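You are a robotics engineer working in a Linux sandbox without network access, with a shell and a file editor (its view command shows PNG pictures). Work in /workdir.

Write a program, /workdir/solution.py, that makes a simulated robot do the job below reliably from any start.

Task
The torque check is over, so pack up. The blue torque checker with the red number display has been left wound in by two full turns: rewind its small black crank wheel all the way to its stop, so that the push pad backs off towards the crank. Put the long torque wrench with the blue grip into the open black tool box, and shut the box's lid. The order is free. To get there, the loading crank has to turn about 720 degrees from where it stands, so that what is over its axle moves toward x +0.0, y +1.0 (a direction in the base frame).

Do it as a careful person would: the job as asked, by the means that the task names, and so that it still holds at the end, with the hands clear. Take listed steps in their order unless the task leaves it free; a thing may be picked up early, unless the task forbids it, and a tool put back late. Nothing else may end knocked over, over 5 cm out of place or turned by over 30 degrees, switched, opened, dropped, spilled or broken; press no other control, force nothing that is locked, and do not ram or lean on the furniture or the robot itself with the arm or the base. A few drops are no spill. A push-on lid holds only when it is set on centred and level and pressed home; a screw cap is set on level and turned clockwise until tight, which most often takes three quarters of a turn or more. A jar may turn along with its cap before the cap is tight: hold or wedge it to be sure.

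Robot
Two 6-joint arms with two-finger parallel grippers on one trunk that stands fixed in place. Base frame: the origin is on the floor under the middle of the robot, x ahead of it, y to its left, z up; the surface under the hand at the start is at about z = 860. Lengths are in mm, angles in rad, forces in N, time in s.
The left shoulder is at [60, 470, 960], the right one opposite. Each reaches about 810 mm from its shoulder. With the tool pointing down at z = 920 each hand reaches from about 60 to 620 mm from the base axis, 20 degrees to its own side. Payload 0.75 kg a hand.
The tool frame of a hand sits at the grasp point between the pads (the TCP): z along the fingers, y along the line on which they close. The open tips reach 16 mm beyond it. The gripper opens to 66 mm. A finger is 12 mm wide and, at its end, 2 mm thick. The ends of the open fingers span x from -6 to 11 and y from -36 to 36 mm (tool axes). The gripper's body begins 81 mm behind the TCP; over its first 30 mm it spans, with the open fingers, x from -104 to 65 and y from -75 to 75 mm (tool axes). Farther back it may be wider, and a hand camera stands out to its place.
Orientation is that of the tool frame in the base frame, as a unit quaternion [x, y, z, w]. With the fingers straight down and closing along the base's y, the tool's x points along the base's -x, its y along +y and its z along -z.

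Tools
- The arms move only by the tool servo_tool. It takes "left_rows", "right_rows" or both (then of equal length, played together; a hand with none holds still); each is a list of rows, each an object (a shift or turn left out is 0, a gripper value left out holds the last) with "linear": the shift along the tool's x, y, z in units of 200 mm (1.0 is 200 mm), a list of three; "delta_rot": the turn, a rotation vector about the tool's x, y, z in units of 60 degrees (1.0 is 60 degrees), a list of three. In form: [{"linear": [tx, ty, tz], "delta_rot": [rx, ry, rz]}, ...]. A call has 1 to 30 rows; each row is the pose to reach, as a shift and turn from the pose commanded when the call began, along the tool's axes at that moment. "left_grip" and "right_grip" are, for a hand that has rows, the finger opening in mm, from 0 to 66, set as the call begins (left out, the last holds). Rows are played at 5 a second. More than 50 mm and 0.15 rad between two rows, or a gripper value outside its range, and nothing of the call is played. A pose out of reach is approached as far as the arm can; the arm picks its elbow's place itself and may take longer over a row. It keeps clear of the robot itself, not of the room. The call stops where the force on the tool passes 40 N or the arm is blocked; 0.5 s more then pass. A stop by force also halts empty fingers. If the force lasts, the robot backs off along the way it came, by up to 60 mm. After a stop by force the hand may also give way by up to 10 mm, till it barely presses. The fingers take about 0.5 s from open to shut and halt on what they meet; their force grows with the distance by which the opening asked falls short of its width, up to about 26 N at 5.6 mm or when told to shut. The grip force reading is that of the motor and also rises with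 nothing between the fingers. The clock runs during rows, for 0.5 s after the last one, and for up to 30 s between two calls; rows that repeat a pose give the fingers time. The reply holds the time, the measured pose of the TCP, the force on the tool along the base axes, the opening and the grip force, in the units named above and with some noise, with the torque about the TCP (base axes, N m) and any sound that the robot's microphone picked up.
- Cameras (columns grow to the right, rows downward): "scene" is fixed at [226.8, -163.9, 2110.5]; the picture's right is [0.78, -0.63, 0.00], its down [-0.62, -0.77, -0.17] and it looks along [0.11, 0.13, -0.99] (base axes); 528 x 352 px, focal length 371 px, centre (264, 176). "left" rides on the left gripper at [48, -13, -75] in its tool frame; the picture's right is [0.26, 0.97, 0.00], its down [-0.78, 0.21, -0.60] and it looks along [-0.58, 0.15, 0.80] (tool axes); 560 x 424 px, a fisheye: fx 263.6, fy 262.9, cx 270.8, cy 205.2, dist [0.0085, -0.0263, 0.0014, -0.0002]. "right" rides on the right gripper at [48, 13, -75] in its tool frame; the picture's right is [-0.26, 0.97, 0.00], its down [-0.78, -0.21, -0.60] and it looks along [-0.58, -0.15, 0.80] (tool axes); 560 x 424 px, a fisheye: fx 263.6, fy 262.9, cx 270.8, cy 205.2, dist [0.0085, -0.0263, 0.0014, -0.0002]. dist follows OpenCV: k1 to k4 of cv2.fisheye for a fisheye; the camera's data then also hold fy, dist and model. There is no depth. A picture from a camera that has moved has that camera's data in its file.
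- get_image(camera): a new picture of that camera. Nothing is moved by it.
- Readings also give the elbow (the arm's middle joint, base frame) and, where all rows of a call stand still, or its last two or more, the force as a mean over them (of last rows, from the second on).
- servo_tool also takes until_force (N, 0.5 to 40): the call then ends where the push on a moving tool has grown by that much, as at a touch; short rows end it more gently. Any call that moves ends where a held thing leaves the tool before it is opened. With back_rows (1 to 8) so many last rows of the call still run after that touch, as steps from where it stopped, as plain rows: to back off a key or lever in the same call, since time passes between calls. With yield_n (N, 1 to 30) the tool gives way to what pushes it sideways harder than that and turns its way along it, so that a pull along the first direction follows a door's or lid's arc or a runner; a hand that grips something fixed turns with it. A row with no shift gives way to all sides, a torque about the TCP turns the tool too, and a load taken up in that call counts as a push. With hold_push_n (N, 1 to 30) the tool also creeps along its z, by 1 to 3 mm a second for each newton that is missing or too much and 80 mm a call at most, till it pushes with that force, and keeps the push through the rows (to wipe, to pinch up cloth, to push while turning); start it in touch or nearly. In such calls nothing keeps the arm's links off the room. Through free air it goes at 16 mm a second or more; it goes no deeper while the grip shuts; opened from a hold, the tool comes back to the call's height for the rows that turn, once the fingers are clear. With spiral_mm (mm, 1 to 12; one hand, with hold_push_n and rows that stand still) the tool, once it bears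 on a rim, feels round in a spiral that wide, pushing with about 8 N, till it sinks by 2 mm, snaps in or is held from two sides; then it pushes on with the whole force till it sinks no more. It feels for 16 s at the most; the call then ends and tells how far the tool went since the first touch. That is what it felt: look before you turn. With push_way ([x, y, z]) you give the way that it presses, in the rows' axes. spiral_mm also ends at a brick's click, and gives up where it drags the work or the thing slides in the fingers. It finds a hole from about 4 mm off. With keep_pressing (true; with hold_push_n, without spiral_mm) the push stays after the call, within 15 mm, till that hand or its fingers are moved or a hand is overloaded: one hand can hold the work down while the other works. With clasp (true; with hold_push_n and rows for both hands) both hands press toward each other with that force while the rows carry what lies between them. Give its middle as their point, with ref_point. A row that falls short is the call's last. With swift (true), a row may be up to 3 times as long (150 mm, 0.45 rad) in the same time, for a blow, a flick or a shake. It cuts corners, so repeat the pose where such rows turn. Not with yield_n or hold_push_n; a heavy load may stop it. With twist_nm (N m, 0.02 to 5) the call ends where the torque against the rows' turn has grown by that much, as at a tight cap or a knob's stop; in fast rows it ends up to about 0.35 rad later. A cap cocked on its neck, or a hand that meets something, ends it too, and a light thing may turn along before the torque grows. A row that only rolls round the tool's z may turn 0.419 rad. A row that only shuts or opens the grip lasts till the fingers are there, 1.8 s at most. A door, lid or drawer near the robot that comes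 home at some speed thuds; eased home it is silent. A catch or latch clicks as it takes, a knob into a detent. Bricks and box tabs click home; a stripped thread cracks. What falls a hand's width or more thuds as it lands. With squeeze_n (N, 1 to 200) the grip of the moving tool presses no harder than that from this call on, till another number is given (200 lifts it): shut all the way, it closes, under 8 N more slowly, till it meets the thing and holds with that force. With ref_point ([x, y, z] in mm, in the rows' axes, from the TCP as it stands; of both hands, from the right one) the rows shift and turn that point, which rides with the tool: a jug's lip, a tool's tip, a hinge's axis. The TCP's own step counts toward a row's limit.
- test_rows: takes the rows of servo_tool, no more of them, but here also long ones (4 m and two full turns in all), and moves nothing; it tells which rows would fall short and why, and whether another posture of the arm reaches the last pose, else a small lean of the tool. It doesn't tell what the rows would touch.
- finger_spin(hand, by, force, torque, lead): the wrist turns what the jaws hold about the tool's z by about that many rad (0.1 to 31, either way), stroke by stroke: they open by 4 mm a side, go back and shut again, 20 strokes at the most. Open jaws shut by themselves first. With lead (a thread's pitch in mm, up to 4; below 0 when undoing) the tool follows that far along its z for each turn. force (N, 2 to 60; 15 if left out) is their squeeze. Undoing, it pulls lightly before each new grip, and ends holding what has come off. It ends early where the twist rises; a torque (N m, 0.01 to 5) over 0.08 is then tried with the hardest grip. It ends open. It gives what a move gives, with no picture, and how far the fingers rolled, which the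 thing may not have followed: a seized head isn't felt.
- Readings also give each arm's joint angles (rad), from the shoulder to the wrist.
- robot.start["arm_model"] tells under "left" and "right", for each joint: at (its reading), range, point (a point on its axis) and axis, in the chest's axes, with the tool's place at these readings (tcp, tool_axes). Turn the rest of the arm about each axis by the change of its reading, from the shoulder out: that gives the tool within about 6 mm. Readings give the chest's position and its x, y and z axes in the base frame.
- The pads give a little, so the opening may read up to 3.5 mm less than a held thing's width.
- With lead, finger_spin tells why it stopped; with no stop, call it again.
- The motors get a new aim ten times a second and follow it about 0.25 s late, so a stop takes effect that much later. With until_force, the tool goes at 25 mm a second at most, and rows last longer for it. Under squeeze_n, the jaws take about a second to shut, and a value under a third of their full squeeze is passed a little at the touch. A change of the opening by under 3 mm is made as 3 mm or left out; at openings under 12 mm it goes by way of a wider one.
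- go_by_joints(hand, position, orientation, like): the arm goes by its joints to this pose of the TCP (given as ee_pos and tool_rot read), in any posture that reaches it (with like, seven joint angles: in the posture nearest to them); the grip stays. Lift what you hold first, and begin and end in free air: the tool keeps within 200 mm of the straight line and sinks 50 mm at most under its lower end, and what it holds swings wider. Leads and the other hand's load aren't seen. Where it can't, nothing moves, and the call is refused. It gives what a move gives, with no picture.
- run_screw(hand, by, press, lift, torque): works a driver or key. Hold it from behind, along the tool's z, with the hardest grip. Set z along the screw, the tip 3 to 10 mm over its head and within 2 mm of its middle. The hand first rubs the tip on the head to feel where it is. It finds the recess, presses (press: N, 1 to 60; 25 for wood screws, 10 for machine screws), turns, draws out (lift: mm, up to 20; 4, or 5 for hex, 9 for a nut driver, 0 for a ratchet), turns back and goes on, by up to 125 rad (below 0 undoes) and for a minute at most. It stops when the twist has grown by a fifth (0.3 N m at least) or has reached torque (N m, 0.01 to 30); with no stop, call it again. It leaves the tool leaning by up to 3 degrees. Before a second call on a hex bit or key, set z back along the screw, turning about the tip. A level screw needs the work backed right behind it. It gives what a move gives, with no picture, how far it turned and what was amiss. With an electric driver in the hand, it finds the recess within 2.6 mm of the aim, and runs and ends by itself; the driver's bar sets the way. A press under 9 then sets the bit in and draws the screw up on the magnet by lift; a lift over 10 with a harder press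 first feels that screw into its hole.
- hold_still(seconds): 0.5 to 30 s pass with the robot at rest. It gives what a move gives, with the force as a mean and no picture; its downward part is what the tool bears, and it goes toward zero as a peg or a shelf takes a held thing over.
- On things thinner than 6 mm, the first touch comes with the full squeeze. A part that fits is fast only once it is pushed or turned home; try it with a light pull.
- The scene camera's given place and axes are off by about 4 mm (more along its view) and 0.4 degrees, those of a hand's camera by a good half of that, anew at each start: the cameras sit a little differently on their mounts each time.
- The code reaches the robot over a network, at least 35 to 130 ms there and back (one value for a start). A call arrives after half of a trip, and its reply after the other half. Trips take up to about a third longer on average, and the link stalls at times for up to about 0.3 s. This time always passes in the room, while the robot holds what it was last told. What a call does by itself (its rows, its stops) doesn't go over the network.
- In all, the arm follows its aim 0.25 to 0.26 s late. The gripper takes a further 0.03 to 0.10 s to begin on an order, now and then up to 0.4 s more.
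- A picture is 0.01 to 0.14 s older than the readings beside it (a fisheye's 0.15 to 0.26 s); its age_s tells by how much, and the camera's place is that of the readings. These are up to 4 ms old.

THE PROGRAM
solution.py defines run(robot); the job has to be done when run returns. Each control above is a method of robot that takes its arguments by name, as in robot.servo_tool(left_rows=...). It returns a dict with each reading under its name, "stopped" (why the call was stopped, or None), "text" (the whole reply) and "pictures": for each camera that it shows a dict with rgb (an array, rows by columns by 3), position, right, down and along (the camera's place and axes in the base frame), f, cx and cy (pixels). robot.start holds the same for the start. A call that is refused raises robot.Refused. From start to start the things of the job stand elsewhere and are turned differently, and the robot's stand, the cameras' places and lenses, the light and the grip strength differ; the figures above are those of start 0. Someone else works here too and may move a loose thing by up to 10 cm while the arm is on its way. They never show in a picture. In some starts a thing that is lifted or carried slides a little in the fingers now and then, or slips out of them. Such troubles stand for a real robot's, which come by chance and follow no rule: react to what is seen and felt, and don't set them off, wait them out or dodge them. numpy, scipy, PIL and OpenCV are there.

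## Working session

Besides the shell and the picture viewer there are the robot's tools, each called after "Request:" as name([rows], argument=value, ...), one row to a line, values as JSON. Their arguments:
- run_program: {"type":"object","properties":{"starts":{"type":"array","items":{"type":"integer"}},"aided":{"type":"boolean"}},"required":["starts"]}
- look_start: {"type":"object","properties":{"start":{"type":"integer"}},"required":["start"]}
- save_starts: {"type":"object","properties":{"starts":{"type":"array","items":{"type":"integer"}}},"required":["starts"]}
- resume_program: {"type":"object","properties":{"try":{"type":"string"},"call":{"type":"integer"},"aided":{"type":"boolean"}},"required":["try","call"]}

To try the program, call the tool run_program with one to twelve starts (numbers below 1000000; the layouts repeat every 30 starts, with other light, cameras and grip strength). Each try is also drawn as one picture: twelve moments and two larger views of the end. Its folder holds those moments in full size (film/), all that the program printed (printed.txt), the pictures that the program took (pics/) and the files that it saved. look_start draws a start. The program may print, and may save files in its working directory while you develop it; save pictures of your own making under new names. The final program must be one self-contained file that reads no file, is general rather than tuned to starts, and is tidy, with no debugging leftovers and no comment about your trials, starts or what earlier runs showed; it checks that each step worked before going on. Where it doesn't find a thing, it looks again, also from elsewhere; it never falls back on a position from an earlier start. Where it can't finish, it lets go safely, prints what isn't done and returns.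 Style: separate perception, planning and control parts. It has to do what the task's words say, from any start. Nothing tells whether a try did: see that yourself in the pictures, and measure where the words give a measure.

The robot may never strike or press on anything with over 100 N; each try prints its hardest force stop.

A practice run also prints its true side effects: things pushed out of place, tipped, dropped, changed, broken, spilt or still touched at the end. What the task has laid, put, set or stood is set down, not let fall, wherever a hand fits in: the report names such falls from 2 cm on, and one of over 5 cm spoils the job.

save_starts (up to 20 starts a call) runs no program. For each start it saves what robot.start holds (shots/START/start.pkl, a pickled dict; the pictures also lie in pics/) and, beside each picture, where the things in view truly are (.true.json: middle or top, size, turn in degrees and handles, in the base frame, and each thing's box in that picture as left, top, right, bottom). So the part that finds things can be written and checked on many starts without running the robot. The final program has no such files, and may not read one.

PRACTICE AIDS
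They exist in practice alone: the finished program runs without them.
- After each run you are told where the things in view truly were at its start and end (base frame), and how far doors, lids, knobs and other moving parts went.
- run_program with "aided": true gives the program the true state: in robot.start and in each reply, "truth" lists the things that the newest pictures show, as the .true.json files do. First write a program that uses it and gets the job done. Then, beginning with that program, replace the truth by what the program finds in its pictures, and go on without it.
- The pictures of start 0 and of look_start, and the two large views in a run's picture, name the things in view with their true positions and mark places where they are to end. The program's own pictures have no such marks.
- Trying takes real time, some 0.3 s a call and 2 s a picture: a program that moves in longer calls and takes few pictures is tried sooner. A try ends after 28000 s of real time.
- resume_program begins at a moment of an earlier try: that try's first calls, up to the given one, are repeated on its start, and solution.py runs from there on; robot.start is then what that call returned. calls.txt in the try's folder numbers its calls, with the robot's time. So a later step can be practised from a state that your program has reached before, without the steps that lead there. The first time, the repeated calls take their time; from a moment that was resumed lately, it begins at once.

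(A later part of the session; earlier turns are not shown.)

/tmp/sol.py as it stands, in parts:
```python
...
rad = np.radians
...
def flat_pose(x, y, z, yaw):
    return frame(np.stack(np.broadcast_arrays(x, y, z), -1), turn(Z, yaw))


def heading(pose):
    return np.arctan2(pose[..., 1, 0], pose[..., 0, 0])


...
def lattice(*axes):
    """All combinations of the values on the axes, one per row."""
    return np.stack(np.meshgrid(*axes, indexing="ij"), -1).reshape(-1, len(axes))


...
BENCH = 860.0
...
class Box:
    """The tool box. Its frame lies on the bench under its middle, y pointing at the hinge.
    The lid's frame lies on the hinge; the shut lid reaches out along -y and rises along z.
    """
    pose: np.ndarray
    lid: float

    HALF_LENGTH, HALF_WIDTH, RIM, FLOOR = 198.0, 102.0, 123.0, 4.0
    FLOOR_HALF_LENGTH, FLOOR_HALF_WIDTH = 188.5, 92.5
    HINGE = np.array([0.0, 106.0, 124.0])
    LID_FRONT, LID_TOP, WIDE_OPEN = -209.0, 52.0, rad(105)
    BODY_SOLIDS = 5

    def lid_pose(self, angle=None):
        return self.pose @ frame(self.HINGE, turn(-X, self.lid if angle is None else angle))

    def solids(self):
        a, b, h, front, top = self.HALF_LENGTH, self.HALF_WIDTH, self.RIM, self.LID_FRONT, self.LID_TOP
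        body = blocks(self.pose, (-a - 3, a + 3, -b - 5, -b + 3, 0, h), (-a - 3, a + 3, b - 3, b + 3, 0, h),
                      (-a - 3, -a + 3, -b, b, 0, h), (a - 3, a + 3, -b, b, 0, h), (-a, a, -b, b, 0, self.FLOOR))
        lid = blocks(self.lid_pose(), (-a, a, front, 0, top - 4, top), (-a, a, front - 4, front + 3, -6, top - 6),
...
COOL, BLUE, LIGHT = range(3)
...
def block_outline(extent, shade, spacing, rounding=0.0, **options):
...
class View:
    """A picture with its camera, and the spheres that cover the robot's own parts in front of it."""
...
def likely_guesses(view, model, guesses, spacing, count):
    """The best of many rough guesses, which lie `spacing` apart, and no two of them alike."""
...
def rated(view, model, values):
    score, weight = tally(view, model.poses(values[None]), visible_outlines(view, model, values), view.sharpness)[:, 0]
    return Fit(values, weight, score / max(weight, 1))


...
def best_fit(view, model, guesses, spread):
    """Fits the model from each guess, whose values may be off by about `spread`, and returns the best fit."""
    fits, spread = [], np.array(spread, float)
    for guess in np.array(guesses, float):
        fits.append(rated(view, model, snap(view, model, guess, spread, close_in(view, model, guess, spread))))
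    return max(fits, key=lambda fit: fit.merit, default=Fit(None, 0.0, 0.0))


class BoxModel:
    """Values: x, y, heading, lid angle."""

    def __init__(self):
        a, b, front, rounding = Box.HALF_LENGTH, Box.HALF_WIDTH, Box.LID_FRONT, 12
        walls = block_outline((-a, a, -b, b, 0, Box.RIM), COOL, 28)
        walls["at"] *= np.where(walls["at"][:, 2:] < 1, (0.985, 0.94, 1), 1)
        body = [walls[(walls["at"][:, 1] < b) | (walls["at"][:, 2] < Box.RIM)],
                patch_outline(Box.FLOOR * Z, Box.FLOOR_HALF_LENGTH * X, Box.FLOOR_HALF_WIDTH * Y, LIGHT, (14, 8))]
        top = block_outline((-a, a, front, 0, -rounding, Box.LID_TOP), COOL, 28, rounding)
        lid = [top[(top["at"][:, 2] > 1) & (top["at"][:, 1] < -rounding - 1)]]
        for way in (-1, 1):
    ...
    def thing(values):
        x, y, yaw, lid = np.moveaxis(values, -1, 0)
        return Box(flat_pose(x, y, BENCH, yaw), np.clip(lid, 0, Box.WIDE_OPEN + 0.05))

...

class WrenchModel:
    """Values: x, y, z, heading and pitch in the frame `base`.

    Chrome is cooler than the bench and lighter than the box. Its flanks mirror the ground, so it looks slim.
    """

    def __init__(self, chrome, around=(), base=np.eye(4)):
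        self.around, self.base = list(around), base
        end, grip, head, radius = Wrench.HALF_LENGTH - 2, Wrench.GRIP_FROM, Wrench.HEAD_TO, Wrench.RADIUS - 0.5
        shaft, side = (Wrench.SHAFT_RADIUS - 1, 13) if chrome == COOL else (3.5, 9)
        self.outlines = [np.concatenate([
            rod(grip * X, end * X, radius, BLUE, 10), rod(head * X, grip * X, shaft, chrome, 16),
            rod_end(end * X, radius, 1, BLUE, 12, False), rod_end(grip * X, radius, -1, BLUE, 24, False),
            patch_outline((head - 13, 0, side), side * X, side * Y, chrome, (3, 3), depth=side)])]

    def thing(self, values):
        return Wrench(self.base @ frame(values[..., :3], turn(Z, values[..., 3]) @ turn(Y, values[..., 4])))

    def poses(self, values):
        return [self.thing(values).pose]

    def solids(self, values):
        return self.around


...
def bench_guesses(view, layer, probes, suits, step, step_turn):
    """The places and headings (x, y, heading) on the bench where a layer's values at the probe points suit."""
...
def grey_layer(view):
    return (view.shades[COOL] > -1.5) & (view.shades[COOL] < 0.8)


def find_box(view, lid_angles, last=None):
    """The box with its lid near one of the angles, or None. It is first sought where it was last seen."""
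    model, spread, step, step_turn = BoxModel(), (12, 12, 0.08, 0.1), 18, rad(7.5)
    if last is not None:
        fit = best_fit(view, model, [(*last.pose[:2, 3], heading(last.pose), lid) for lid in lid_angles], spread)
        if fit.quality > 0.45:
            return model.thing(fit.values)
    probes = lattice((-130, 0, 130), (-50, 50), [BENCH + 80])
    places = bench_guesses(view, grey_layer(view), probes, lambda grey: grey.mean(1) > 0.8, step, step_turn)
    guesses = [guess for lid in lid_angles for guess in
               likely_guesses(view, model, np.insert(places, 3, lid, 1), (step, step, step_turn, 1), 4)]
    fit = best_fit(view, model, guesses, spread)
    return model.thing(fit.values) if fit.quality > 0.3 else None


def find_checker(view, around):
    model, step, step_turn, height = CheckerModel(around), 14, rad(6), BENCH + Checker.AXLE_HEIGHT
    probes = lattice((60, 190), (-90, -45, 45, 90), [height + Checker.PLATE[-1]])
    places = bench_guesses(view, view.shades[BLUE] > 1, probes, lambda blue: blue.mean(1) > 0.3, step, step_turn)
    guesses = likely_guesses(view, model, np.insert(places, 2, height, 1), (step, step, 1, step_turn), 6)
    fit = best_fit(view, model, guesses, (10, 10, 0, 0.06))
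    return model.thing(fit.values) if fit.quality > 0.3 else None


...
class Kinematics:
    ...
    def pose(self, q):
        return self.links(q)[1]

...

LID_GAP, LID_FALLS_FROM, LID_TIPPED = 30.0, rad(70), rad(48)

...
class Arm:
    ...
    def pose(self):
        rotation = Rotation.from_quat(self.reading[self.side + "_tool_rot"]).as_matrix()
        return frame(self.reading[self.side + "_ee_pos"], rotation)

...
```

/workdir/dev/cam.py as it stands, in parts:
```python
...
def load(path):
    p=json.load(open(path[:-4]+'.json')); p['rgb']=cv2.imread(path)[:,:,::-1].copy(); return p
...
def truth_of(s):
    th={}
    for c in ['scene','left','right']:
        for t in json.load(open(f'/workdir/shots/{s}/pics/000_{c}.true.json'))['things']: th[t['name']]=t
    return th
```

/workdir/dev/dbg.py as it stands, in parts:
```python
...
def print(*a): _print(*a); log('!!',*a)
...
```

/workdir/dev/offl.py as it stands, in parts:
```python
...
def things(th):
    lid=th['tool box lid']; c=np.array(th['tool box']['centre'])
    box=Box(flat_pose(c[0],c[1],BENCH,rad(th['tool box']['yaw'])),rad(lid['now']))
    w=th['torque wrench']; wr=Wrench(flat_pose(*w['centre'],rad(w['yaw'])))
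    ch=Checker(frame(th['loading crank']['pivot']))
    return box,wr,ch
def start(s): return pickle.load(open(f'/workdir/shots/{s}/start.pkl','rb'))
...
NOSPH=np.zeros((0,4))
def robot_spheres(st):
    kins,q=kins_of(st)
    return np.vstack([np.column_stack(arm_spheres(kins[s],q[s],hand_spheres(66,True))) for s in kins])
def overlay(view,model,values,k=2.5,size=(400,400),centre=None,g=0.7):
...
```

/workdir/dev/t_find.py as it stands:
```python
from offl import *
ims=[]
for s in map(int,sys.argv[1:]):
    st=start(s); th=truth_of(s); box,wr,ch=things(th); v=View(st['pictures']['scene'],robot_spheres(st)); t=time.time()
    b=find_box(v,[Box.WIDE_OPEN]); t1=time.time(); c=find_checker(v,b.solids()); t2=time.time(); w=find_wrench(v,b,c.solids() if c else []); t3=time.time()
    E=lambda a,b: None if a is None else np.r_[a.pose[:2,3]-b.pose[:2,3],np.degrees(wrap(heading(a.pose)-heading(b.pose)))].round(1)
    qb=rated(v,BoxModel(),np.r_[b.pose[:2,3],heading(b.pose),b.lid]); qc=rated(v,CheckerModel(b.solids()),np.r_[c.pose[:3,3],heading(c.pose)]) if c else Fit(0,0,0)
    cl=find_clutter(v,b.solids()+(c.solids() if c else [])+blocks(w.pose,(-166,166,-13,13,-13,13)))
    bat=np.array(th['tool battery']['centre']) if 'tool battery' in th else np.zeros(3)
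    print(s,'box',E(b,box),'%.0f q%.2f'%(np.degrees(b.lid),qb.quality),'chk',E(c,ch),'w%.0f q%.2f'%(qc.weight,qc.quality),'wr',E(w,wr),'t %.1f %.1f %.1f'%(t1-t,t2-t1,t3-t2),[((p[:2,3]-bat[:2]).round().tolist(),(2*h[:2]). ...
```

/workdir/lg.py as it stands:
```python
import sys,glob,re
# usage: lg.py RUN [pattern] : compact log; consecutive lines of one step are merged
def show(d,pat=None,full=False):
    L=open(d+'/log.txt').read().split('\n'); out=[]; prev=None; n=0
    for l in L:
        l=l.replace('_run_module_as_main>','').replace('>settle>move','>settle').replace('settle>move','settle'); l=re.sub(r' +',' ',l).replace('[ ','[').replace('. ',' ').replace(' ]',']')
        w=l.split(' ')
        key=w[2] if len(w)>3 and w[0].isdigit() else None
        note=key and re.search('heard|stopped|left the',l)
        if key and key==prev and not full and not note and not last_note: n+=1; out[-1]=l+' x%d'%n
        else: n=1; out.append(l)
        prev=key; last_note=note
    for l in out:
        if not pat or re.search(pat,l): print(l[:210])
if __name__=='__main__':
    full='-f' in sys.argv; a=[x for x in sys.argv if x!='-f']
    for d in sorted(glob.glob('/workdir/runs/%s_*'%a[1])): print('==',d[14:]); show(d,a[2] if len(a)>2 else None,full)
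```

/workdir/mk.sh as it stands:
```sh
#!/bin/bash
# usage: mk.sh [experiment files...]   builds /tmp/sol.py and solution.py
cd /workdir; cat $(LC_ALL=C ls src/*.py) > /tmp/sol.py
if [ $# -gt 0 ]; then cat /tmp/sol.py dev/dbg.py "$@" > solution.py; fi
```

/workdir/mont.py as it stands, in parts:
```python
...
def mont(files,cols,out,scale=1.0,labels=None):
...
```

View /workdir/v/a.png

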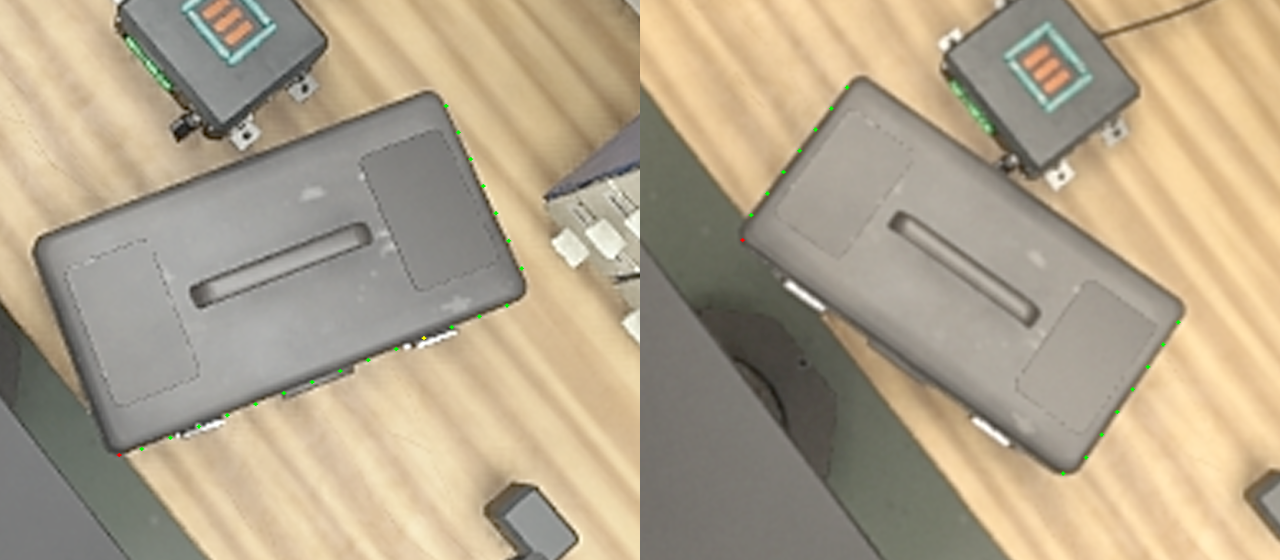

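```bash
cd /workdir; python lg.py 011 | awk '/== 011_start1/{p=1} p' | sed -n '6,32p' | cut -c1-150; python lg.py 011 -f | awk '/== 011_start1/{p=1} p' | awk '/plan_cranking/{p=1} p' | cut -c1-120
```

```text
 # plan_pick 20 right z[0.53 0 -0.85] x[-0.8 0 -0.5]
9 r approach>grip 4 [300.5 -469.9 1158.6] o49.9 F [2 1 2] e1.39 W[424, -356, 873] 167/0 B[421, -66] -74 L105.0
14 r approach>travel>travel 23 [419.4 -353.8 985.8] o49.9 F [-12 -4 0] e1.14 W[424, -356, 873] 167/0 B[421, -66] -74 L105.0
 # find_box [425.9 -65.2 860] -73.7 lid 105 w138 q0.68 
 # find_wrench [424.5 -355.2 873] 167.2 w72 q0.44 w0 q0.00 
17 r pick>settle 4 [416.5 -355.5 930.7] o49.9 F [3 1 6] e1.26 W[424, -356, 873] 167/0 B[421, -66] -74 L105.0
 # sight_lying_wrench [426.5 -350.3 873] 167.0 w53 q0.47 [2.8 -7.08 0 -0 -0.05]
19 r pick>settle 2 [416.2 -347.3 894.5] o49.9 F [2 1 6] e1.31 W[424, -356, 873] 167/0 B[421, -66] -74 L105.0 x2
21 r pick>grip 4 [415.7 -347.3 893.4] o33.9 F [-2 -1 3] e1.31 W[424, -356, 873] 167/0 B[421, -66] -74 L105.0
24 r pick>touch_down 1 [419.1 -349.1 884.3] o33.5 F [8 0 19] e1.31 W[424, -356, 873] 167/0 B[421, -66] -74 L105.0 x4
25 r pick>relax 1 [419.6 -349.3 884.5] o33.9 F [-11 -1 -3] e1.30 W[424, -356, 873] 167/0 B[421, -66] -74 L105.0
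26 r pick>grip 4 [420.2 -350.3 884.9] o15.2 F [-8 -1 1] e1.30 W[425, -354, 873] 167/0 B[421, -66] -74 L105.0
29 r pick>move 9 [419.4 -348 977.8] o15.2 F [2 0 -13] e1.14 W[424, -351, 966] 166/1 B[421, -66] -74 L105.0
34 r carry_over_box>travel>travel 22 [421.9 -43.1 1064.7] o15.2 F [-18 -15 -10] e0.81 W[418, -41, 1044] 105/11 B[421, -66] -74 L105.0
37 r travel>settle 1 [420.7 -40.8 1064.5] o15.2 F [6 5 -10] e0.83 W[416, -39, 1043] 104/12 B[421, -66] -74 L105.0 x3
 # find_box [425.4 -63.9 860] -73.9 lid 105 w117 q0.62 
 # held_wrench_slide 17.751856112196073 w50 q0.52 [17.75 3.33 0 -0.02 0]
38 r carry_over_box>travel>travel 2 [425.2 -58.6 1067.9] o15.2 F [22 17 1] e0.89 W[421, -57, 1047] 104/13 B[421, -66] -74 L105.0
 # find_box [425.5 -63.8 860] -73.9 lid 105 w118 q0.63 
 # held_wrench_slide -3.968639076026953 w48 q0.67 [-3.97 2.69 0 -0.02 0]
42 r lay_in_box 16 [432.1 -74 915.2] o15.2 F [-16 -12 -4] e1.14 W[429, -76, 898] 106/7 B[421, -66] -74 L105.0
44 r lay_in_box>settle 1 [428.7 -73.9 908.1] o15.2 F [-6 -5 -1] e1.15 W[425, -77, 891] 106/6 B[421, -66] -74 L105.0 x2
45 r lay_in_box>move 3 [428.2 -71.9 897] o15.2 F [2 0 2] e1.16 W[424, -75, 880] 106/6 B[421, -66] -74 L105.0
47 r lay_in_box>touch_down 1 [428.8 -71.8 894.3] o15.2 F [6 3 9] e1.17 W[425, -74, 878] 107/4 B[421, -66] -74 L105.0 x2
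48 r lay_in_box>relax 1 [428.3 -72.1 894.4] o15.2 F [-11 -6 -7] e1.17 W[424, -75, 878] 107/4 B[421, -66] -74 L105.0
49 r lay_in_box>grip 4 [429.6 -71.2 896.5] o30.4 F [2 0 -3] e1.16 W[425, -74, 877] 107/0 B[421, -66] -74 L105.0
52 r lay_in_box 9 [423.4 -56 1069.8] o30.4 F [2 2 -8] e0.88 W[425, -74, 877] 107/0 B[421, -66] -74 L105.0
 # plan_cranking 26 left z[0.17 -0.49 -0.85] x[-1 -0.1 -0.2]
231 l grip 4 [296.2 469.7 1159.7] o65.9 F [-1 1 -1] e1.39 W[426, -75, 877] 107/0 B[422, -67] -74 L2.3
234 l travel>travel 11 [484.8 471.7 1027.7] o65.9 F [-10 -2 -2] e1.38 C0.0 peg[23.9 -4.4 90.4]
 # sight_crank [518.7 419.1 918.7] a2 true [520.0, 420.0, 915.0] w180 q0.59 [518.7 419.09 918.74 -0 -0.01 0.03 0.04]
238 l grip 4 [487.2 471.9 1027.8] o33.9 F [-13 -4 -3] e1.38 C0.0 peg[26.9 -4.1 90]
240 l settle 3 [473.6 438.9 984.3] o33.9 F [18 4 1] e1.55 C0.0 peg[3.1 1.6 39.2]
241 l settle 1 [476.3 440.3 989.2] o33.9 F [0 1 -9] e1.54 C0.0 peg[7 2.1 43.5]
242 l wind>settle 5 [474.6 420.8 960.6] o33.9 F [2 1 6] e1.61 C0.0 peg[-0.7 4.6 9.8]
243 l wind>settle 1 [474.6 423 956.4] o33.9 F [-11 -3 -1] e1.61 C0.0 peg[-1.2 0.6 7.3]
246 l wind>grip 4 [475 423.2 956.8] o16.4 F [-9 -2 0] e1.61 C0.0 peg[-0.7 0.7 7.7]
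247 l wind 4 [475.6 433.3 955.9] o16.0 F [0 -4 10] e1.61 C16.2 peg[-0 0.7 7.7]
249 l wind 4 [476.4 449.5 935.7] o14.0 F [1 0 9] e1.63 C56.7 peg[-0.3 0.4 1.8]
251 l wind 4 [477.4 452.3 914.2] o12.9 F [1 0 9] e1.66 C86.5 peg[-0.3 0.9 -3.8]
253 l wind 4 [477.3 446 891.8] o12.1 F [3 5 9] e1.70 C117.4 peg[-1.3 0.7 -8.6]
255 l wind>grip 4 [477.2 445.9 891.5] o23.8 F [5 2 1] e1.70 C117.8 peg[-1.5 0.6 -8.9]
256 l wind>settle 3 [474.4 452.6 906.4] o23.8 F [-1 -1 -9] e1.67 C117.8 peg[-1.3 2.3 7.5]
258 l wind>grip 4 [475.2 455 907.9] o16.4 F [3 -1 -2] e1.67 C117.3 peg[-0.1 1 9.9]
260 l wind 4 [475.3 443.9 893.7] o16.0 F [1 8 7] e1.70 C141.8 peg[-0.6 1.2 6.1]
261 l wind 4 [475.4 425.7 883.2] o14.8 F [2 7 2] e1.72 C171.7 peg[-1.1 1 3.4]
263 l wind 4 [475 405.3 883.5] o13.3 F [15 7 -6] e1.72 C203.2 peg[-2 0.8 0.4]
264 l wind 4 [474.1 391.2 896] o13.7 F [0 1 -11] e1.71 C234.6 peg[-2.7 0.3 1.4]
266 l wind>grip 4 [476.4 389.3 902.7] o24.2 F [0 0 -12] e1.70 C236.3 peg[0.2 4.8 5]
267 l wind>settle 2 [477.9 383 891.7] o23.8 F [3 1 7] e1.71 C236.6 peg[-0.4 4.7 -7.8]
267 l wind>settle 1 [475.3 386.1 888.1] o23.8 F [7 1 3] e1.73 C236.6 peg[-3.3 0.3 -8.9]
270 l wind>grip 4 [474.4 385.9 886.9] o11.7 F [5 -1 1] e1.73 C235.2 peg[-4.2 0.3 -9]
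271 l wind 4 [474 381.4 903] o11.7 F [5 -1 -18] e1.71 C260.0 peg[-4.2 0.9 -6.9]
273 l wind 4 [474 385 924.7] o12.9 F [2 -4 -15] e1.67 C291.2 peg[-3.6 0 -3.3]
274 l wind 4 [474 398.5 942.6] o13.3 F [-1 -7 -14] e1.64 C323.3 peg[-3.1 0.2 -0.1]
276 l wind 4 [474 416.8 951.4] o14.0 F [0 -8 -13] e1.62 C354.3 peg[-2.8 0.9 1.6]
277 l wind>grip 4 [475.1 423.5 955.5] o23.8 F [1 -2 -8] e1.62 C355.1 peg[-0.5 -2.9 8.2]
278 l wind>settle 1 [475.8 420.4 957.9] o23.8 F [0 0 -10] e1.61 C355.1 peg[0.3 1 8.6]
280 l wind>grip 4 [475.2 420.3 958.3] o16.4 F [-1 0 -5] e1.61 C354.0 peg[-0.2 0.3 9.5]
282 l wind 4 [476.3 432.7 958.1] o16.0 F [-7 -5 7] e1.61 C373.3 peg[1.1 0.7 10.2]
284 l wind 4 [476.4 449.1 937.6] o14.4 F [1 -1 8] e1.63 C414.6 peg[-0.2 1.2 2.4]
286 l wind 4 [476.6 452.8 916] o12.9 F [-1 2 9] e1.66 C445.1 peg[-0.9 0.9 -2.7]
287 l wind 4 [476.6 446 891.7] o11.7 F [3 6 8] e1.70 C476.2 peg[-2.2 0.2 -9.4]
290 l wind>grip 4 [476.6 445.8 891.3] o23.8 F [-2 -2 -1] e1.70 C476.9 peg[-2.1 0.6 -9]
291 l wind>settle 3 [476 452.5 905.7] o23.8 F [0 -1 -10] e1.67 C476.9 peg[0.2 2.1 6.6]
293 l wind>grip 4 [476 454.3 906.6] o16.4 F [-2 -1 -5] e1.67 C476.6 peg[0.4 0.9 8.3]
295 l wind 4 [476.2 445.5 894.3] o15.6 F [2 8 6] e1.69 C496.8 peg[0.2 1.3 5.4]
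297 l wind 4 [476.1 428.7 882.9] o13.7 F [6 8 0] e1.71 C525.2 peg[-0.6 1.2 1.6]
298 l wind 4 [474.1 407 883.8] o13.3 F [14 6 -10] e1.72 C560.9 peg[-2.7 1.7 1.5]
300 l wind 4 [474.5 391.5 895.5] o13.7 F [0 3 -10] e1.71 C593.7 peg[-2.3 1.2 1.4]
301 l wind>grip 4 [475.8 389.7 901.8] o24.2 F [-1 1 -12] e1.70 C595.2 peg[-0.3 4.5 5.4]
302 l wind>settle 2 [475.6 383.4 890.3] o23.8 F [3 1 7] e1.73 C595.3 peg[-2.7 4.2 -7.5]
303 l wind>settle 1 [474.5 386.3 888.6] o23.8 F [4 -1 5] e1.73 C595.3 peg[-3.8 0.8 -7.3]
305 l wind>grip 4 [474.4 386.7 888.4] o12.1 F [1 0 4] e1.73 C595.4 peg[-3.9 0.4 -7.3]
307 l wind 4 [474.1 382.6 899.7] o12.1 F [0 -1 -17] e1.70 C614.1 peg[-3.8 0.3 -5.8]
309 l wind 4 [474.5 385.4 925.6] o12.9 F [0 -5 -13] e1.67 C650.9 peg[-2.8 0.7 -1.6]
310 l wind 4 [474.4 397.8 943.3] o13.7 F [1 -5 -12] e1.64 C680.9 peg[-2.4 0.8 1.4]
312 l wind 4 [474.1 417.7 951.6] o14.0 F [-3 -8 -16] e1.61 C716.1 peg[-2.7 1 1.7]
313 l wind>grip 4 [477 424.2 956.2] o24.2 F [3 -1 -9] e1.61 C716.4 peg[1.4 -2.3 8.3]
314 l wind>settle 1 [476.3 421.1 958.6] o24.2 F [17 1 -1] e1.61 C716.4 peg[0.9 1.6 9]
315 l wind>settle 1 [475.8 418.5 958.7] o24.2 F [16 3 0] e1.61 C716.4 peg[0.1 3.9 7.9]
317 l wind>grip 4 [475.3 419.3 957.2] o16.0 F [14 4 1] e1.62 C713.2 peg[-0.3 0.7 8.1]
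319 l wind 4 [475.4 424.8 958.6] o16.8 F [-6 -10 4] e1.61 C720.0 peg[0.1 0.4 10]
320 l relax 1 [475.4 424.6 958.6] o16.4 F [-2 1 0] e1.61 C720.0 peg[0.1 0.6 9.9]
321 l grip 4 [475.6 424.6 958.4] o40.6 F [-3 0 -1] e1.61 C720.0 peg[0.2 0.4 9.7]
323 l move 5 [469.1 450.3 996.7] o40.6 F [0 0 -9] e1.54 C720.0 peg[1.8 -1.9 56.2]
324 l move 3 [484.4 473.6 1028.9] o40.6 F [-14 -5 -5] e1.38 C720.0 peg[24.4 -7.6 92.2]
327 l grip 4 [484.8 474.1 1029.1] o65.9 F [5 1 2] e1.38 C720.0 peg[24.9 -8.1 92.5]
 # sight_crank [518.1 419.2 919.7] a2 true [520.0, 420.0, 915.0] w180 q0.57 [518.09 419.24 919.7 -0 -0.01 0.03 0.03]
332 l go_home>travel>travel 10 [295.7 475.5 1161.8] o65.9 F [11 1 9] e1.40 W[426, -75, 877] 107/0 B[422, -67] -74 L2.3
333 l travel>settle 1 [295.6 475 1161.1] o65.9 F [-8 0 -8] e1.40 W[426, -75, 877] 107/0 B[422, -67] -74 L2.3
334 l travel>settle 1 [300.2 470.8 1159.5] o65.9 F [-9 0 -12] e1.39 W[426, -75, 877] 107/0 B[422, -67] -74 L2.3
!! Not done: the lid of the box is not shut and latched
```

```bash
cd /workdir; python - <<'E'
p='src/cc_models.py'; s=open(p).read()
s=s.replace('''class BoxModel:
    """Values: x, y, heading, lid angle."""

''','''class OpenBoxModel:
    """Values: x, y, heading, lid angle."""
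    LEAST_WEIGHT = 60

''').replace('''np.clip(lid, 0, Box.WIDE_OPEN + 0.05))''','''np.clip(lid, Box.FALLS_FROM - 0.2, Box.WIDE_OPEN + 0.05))''')
s=s.replace('''class WrenchModel:''','''class ShutBoxModel:
    """Values: x, y, heading. Lid and body show as one block, which looks the same from both sides."""
    LEAST_WEIGHT = 20

    def __init__(self):
        a, back = Box.HALF_LENGTH, Box.HINGE[1]
        outline = block_outline((-a, a, back + Box.LID_FRONT, back, 0, Box.RIM + Box.LID_TOP), COOL, 20, rounding=12)
        outline["at"] *= np.where(outline["at"][:, 2:] < 13, (0.985, 0.94, 1), 1)
        self.outlines = [outline]

    @staticmethod
    def thing(values):
        x, y, yaw = np.moveaxis(values, -1, 0)
        return Box(flat_pose(x, y, BENCH, yaw), Box.ON_CATCH)

    def poses(self, values):
        return [self.thing(values).pose]

    def solids(self, values):
        return []


class WrenchModel:''')
open(p,'w').write(s)
p='src/b_things.py'; s=open(p).read()
s=s.replace('''    LID_FRONT, LID_TOP, WIDE_OPEN = -209.0, 52.0, rad(105)
    BODY_SOLIDS = 5
''','''    LID_FRONT, LID_TOP = -209.0, 52.0
    WIDE_OPEN, FALLS_FROM, ON_CATCH = rad([105, 70, 2.2])
    BODY_SOLIDS = 5

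    @property
    def is_open(self):
        return self.lid > self.ON_CATCH
''')
open(p,'w').write(s)
p='src/e_plan_jobs.py'; s=open(p).read()
s=s.replace("LID_GAP, LID_FALLS_FROM, LID_TIPPED = 30.0, rad(70), rad(48)","LID_GAP, LID_TIPPED = 30.0, rad(48)").replace("LID_FALLS_FROM","Box.FALLS_FROM")
open(p,'w').write(s)
p='src/cd_finders.py'; s=open(p).read()
a=s.index('def find_box'); b=s.index('def find_checker')
s=s[:a]+'''def find_box(view, last=None):
    """The box, open or shut, or None. `last` gives guesses too, and tells on which side a shut box is hinged."""
    step, step_turn = 18, rad(7.5)
    probes = lattice((-130, 0, 130), (-50, 50), [BENCH + 80])
    places = bench_guesses(view, grey_layer(view), probes, lambda grey: grey.mean(1) > 0.8, step, step_turn)
    known = [] if last is None else [(*last.pose[:2, 3], heading(last.pose))]

    def fitted(model, guesses, spread):
        fit = best_fit(view, model, guesses, spread)
        return model.thing(fit.values) if fit.quality > 0.42 and fit.weight > model.LEAST_WEIGHT else None

    def open_box():
        model, lid = OpenBoxModel(), last.lid if last and last.is_open else Box.WIDE_OPEN
        guesses = likely_guesses(view, model, np.insert(places, 3, lid, 1), (step, step, step_turn, 1), 4)
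        return fitted(model, guesses + [(*place, lid) for place in known for lid in rad([105, 88, 70])], (12, 12, 0.08, 0.1))

    def shut_box():
        model = ShutBoxModel()
        hinged_alike = places[np.cos(places[:, 2] - known[0][2]) > 0] if known else places
        return fitted(model, likely_guesses(view, model, hinged_alike, (step, step, step_turn), 4) + known, (12, 12, 0.08))

    return open_box() or shut_box()


'''+s[b:]
open(p,'w').write(s)
E
sed -i 's/BoxModel()/OpenBoxModel()/; s/find_box(v,\[Box.WIDE_OPEN\])/find_box(v)/' dev/t_find.py
./mk.sh; cd dev; cat > t_a.py <<'E'
from offl import *
import sol
ims=[]
_b=sol.best_fit
def bf(*a):
    f=_b(*a); print('  ',type(a[1]).__name__,f); return f
sol.best_fit=bf
for path,val in (('011_start0/pics/059',(454.1,-213.3,rad(-18.1))),('011_start1/pics/059',(425.8,-65.1,rad(-73.7))),('011_start0/pics/047',(454.1,-213.3,rad(-18.1)))):
    v=View(load('/workdir/runs/'+path+'_scene.png'),NOSPH); m=ShutBoxModel(); print(rated(v,m,np.array(val)))
    t=time.time(); b=find_box(v,Box(flat_pose(val[0],val[1],860,val[2]),rad(105))); print(time.time()-t)
    ims.append(overlay(v,m,val,k=3.3,size=(640,560)))
mont(ims[:2],2,'/workdir/v/a.png')
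E
python t_a.py
```

```text
Fit(values=array([ 454.1 , -213.3 ,   -0.32]), weight=np.float64(74.0), quality=np.float64(0.5271650778280722))
   OpenBoxModel Fit(values=array([ 468.48, -226.03,    6.  ,    1.86]), weight=np.float64(140.0), quality=np.float64(0.2438037463596889))
   ShutBoxModel Fit(values=array([ 452.26, -215.65,   -0.32]), weight=np.float64(74.0), quality=np.float64(0.5404108408335093))
1.2441837787628174
Fit(values=array([425.8 , -65.1 ,  -1.29]), weight=np.float64(74.0), quality=np.float64(0.45773006129909205))
   OpenBoxModel Fit(values=array([418.15, -38.32,  -1.29,   1.25]), weight=np.float64(98.0), quality=np.float64(0.25748414409403897))
   ShutBoxModel Fit(values=array([422.78, -66.43,   5.  ]), weight=np.float64(74.0), quality=np.float64(0.5001447522962416))
1.409623384475708
Fit(values=array([ 454.1 , -213.3 ,   -0.32]), weight=np.float64(74.0), quality=np.float64(0.2604670137972445))
   OpenBoxModel Fit(values=array([ 454.08, -213.29,   -0.32,    1.84]), weight=np.float64(140.0), quality=np.float64(0.7042858123779296))
1.0453855991363525
```

View /workdir/v/a.png

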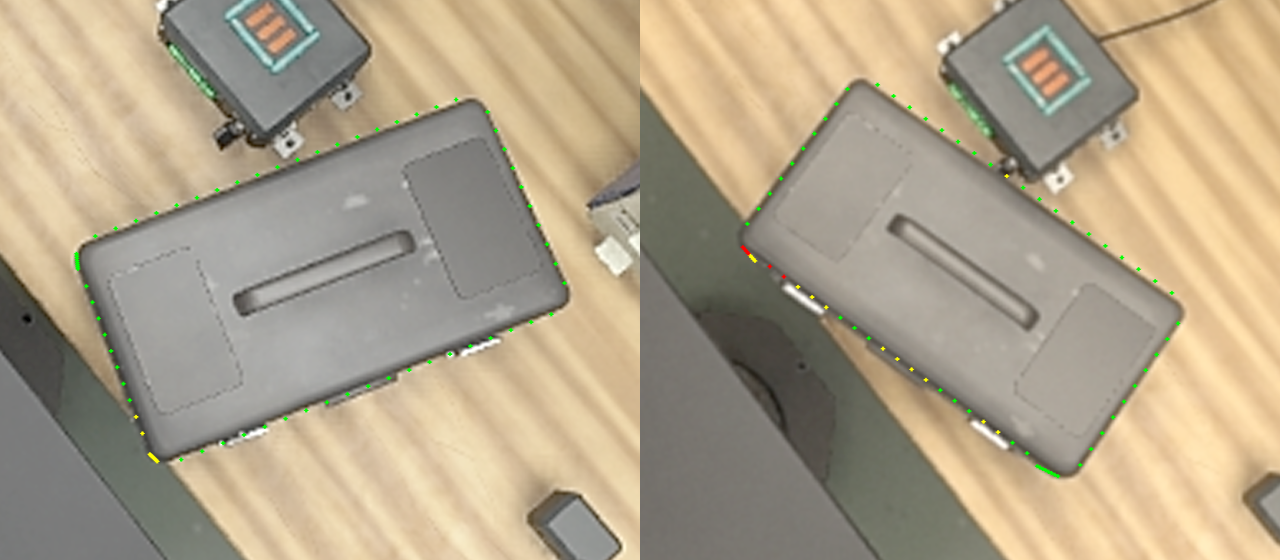

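```bash
cd /workdir; python - <<'E'
p='src/cc_models.py'; s=open(p).read()
s=s.replace('''        a, back = Box.HALF_LENGTH, Box.HINGE[1]
        outline = block_outline((-a, a, back + Box.LID_FRONT, back, 0, Box.RIM + Box.LID_TOP), COOL, 20, rounding=12)
        outline["at"] *= np.where(outline["at"][:, 2:] < 13, (0.985, 0.94, 1), 1)
        self.outlines = [outline]''','''        a, b = Box.HALF_LENGTH, Box.HALF_WIDTH + 2
        outline = block_outline((-a, a, -b, b, 0, Box.RIM + Box.LID_TOP), COOL, 20, rounding=12)
        outline["at"] *= np.where(outline["at"][:, 2:] < 13, (0.985, 0.94, 1), 1)
        self.outlines = [outline[outline["along"][:, 2] == 0]]''')
open(p,'w').write(s)
p='src/cd_finders.py'; s=open(p).read()
a=s.index('def find_box'); b=s.index('def find_checker')
s=s[:a]+'''def find_box(view, last=None):
    """The box, open or shut, or None. `last` gives guesses too, and tells on which side a shut box is hinged."""
    opened, shut, step, step_turn = OpenBoxModel(), ShutBoxModel(), 18, rad(7.5)
    probes = lattice((-130, 0, 130), (-50, 50), [BENCH + 80])
    places = bench_guesses(view, grey_layer(view), probes, lambda grey: grey.mean(1) > 0.8, step, step_turn)
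    open_guesses = likely_guesses(view, opened, np.insert(places, 3, Box.WIDE_OPEN, 1), (step, step, step_turn, 1), 4)
    shut_guesses = []
    if last is not None:
        place = (*last.pose[:2, 3], heading(last.pose))
        open_guesses += [(*place, lid) for lid in rad([105, 88, 70])]
        shut_guesses, places = [place], places[np.cos(places[:, 2] - place[2]) > 0]
    shut_guesses += likely_guesses(view, shut, places, (step, step, step_turn), 4)
    fits = [(opened, best_fit(view, opened, open_guesses, (12, 12, 0.08, 0.1))),
            (shut, best_fit(view, shut, shut_guesses, (12, 12, 0.08)))]
    model, fit = max(fits, key=lambda pair: pair[1].quality * (pair[1].weight > pair[0].LEAST_WEIGHT))
    return model.thing(fit.values) if fit.quality > 0.38 and fit.weight > model.LEAST_WEIGHT else None


'''+s[b:]
open(p,'w').write(s)
E
./mk.sh; cd dev; python t_a.py; cat > t_b.py <<'E'
from offl import *
import sol
_b=sol.best_fit; Q=[]
def bf(*a):
    f=_b(*a); Q.append('%.2f/%d'%(f.quality,f.weight)); return f
sol.best_fit=bf
for s in range(20):
    st=start(s); th=truth_of(s); box,wr,ch=things(th); v=View(st['pictures']['scene'],robot_spheres(st)); del Q[:]
    b=find_box(v,box); print(s,b.is_open,*Q,end=' | ')
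E
python t_b.py
```

```text
Fit(values=array([ 454.1 , -213.3 ,   -0.32]), weight=np.float64(58.0), quality=np.float64(0.593975724845097))
   OpenBoxModel Fit(values=array([ 468.48, -226.03,    6.  ,    1.86]), weight=np.float64(140.0), quality=np.float64(0.2438037463596889))
   ShutBoxModel Fit(values=array([ 453.84, -214.09,    5.97]), weight=np.float64(58.0), quality=np.float64(0.5953108688880657))
1.182309627532959
Fit(values=array([425.8 , -65.1 ,  -1.29]), weight=np.float64(58.0), quality=np.float64(0.5198626353822905))
   OpenBoxModel Fit(values=array([418.15, -38.32,  -1.29,   1.25]), weight=np.float64(98.0), quality=np.float64(0.25748414409403897))
   ShutBoxModel Fit(values=array([424.28, -66.4 ,   4.99]), weight=np.float64(58.0), quality=np.float64(0.5420652257985082))
1.323413610458374
Fit(values=array([ 454.1 , -213.3 ,   -0.32]), weight=np.float64(58.0), quality=np.float64(0.24351179188695446))
   OpenBoxModel Fit(values=array([ 454.08, -213.29,   -0.32,    1.84]), weight=np.float64(140.0), quality=np.float64(0.7042858123779296))
   ShutBoxModel Fit(values=array([ 451.73, -209.28,    5.96]), weight=np.float64(58.0), quality=np.float64(0.23721959673125168))
1.299644947052002
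0 True 0.71/140 0.25/58 | 1 True 0.68/138 0.32/58 | 2 True 0.61/151 0.26/58 | 3 True 0.52/147 0.26/58 | 4 True 0.58/151 0.31/58 | 5 True 0.58/153 0.29/58 | 6 True 0.56/103 0.38/58 | 7 True 0.65/122 0.32/58 | 8 True 0.55/140 0.30/58 | 9 True 0.62/128 0.53/58 | 10 True 0.62/128 0.27/48 | 11 True 0.58/132 0.36/58 | 12 True 0.67/122 0.38/58 | 13 True 0.59/99 0.30/58 | 14 True 0.63/151 0.20/58 | 15 True 0.55/126 0.26/58 | 16 True 0.61/138 0.27/58 | 17 True 0.62/128 0.58/58 | 18 True 0.61/151 0.41/58 | 19 True 0.70/151 0.31/58 | 
```

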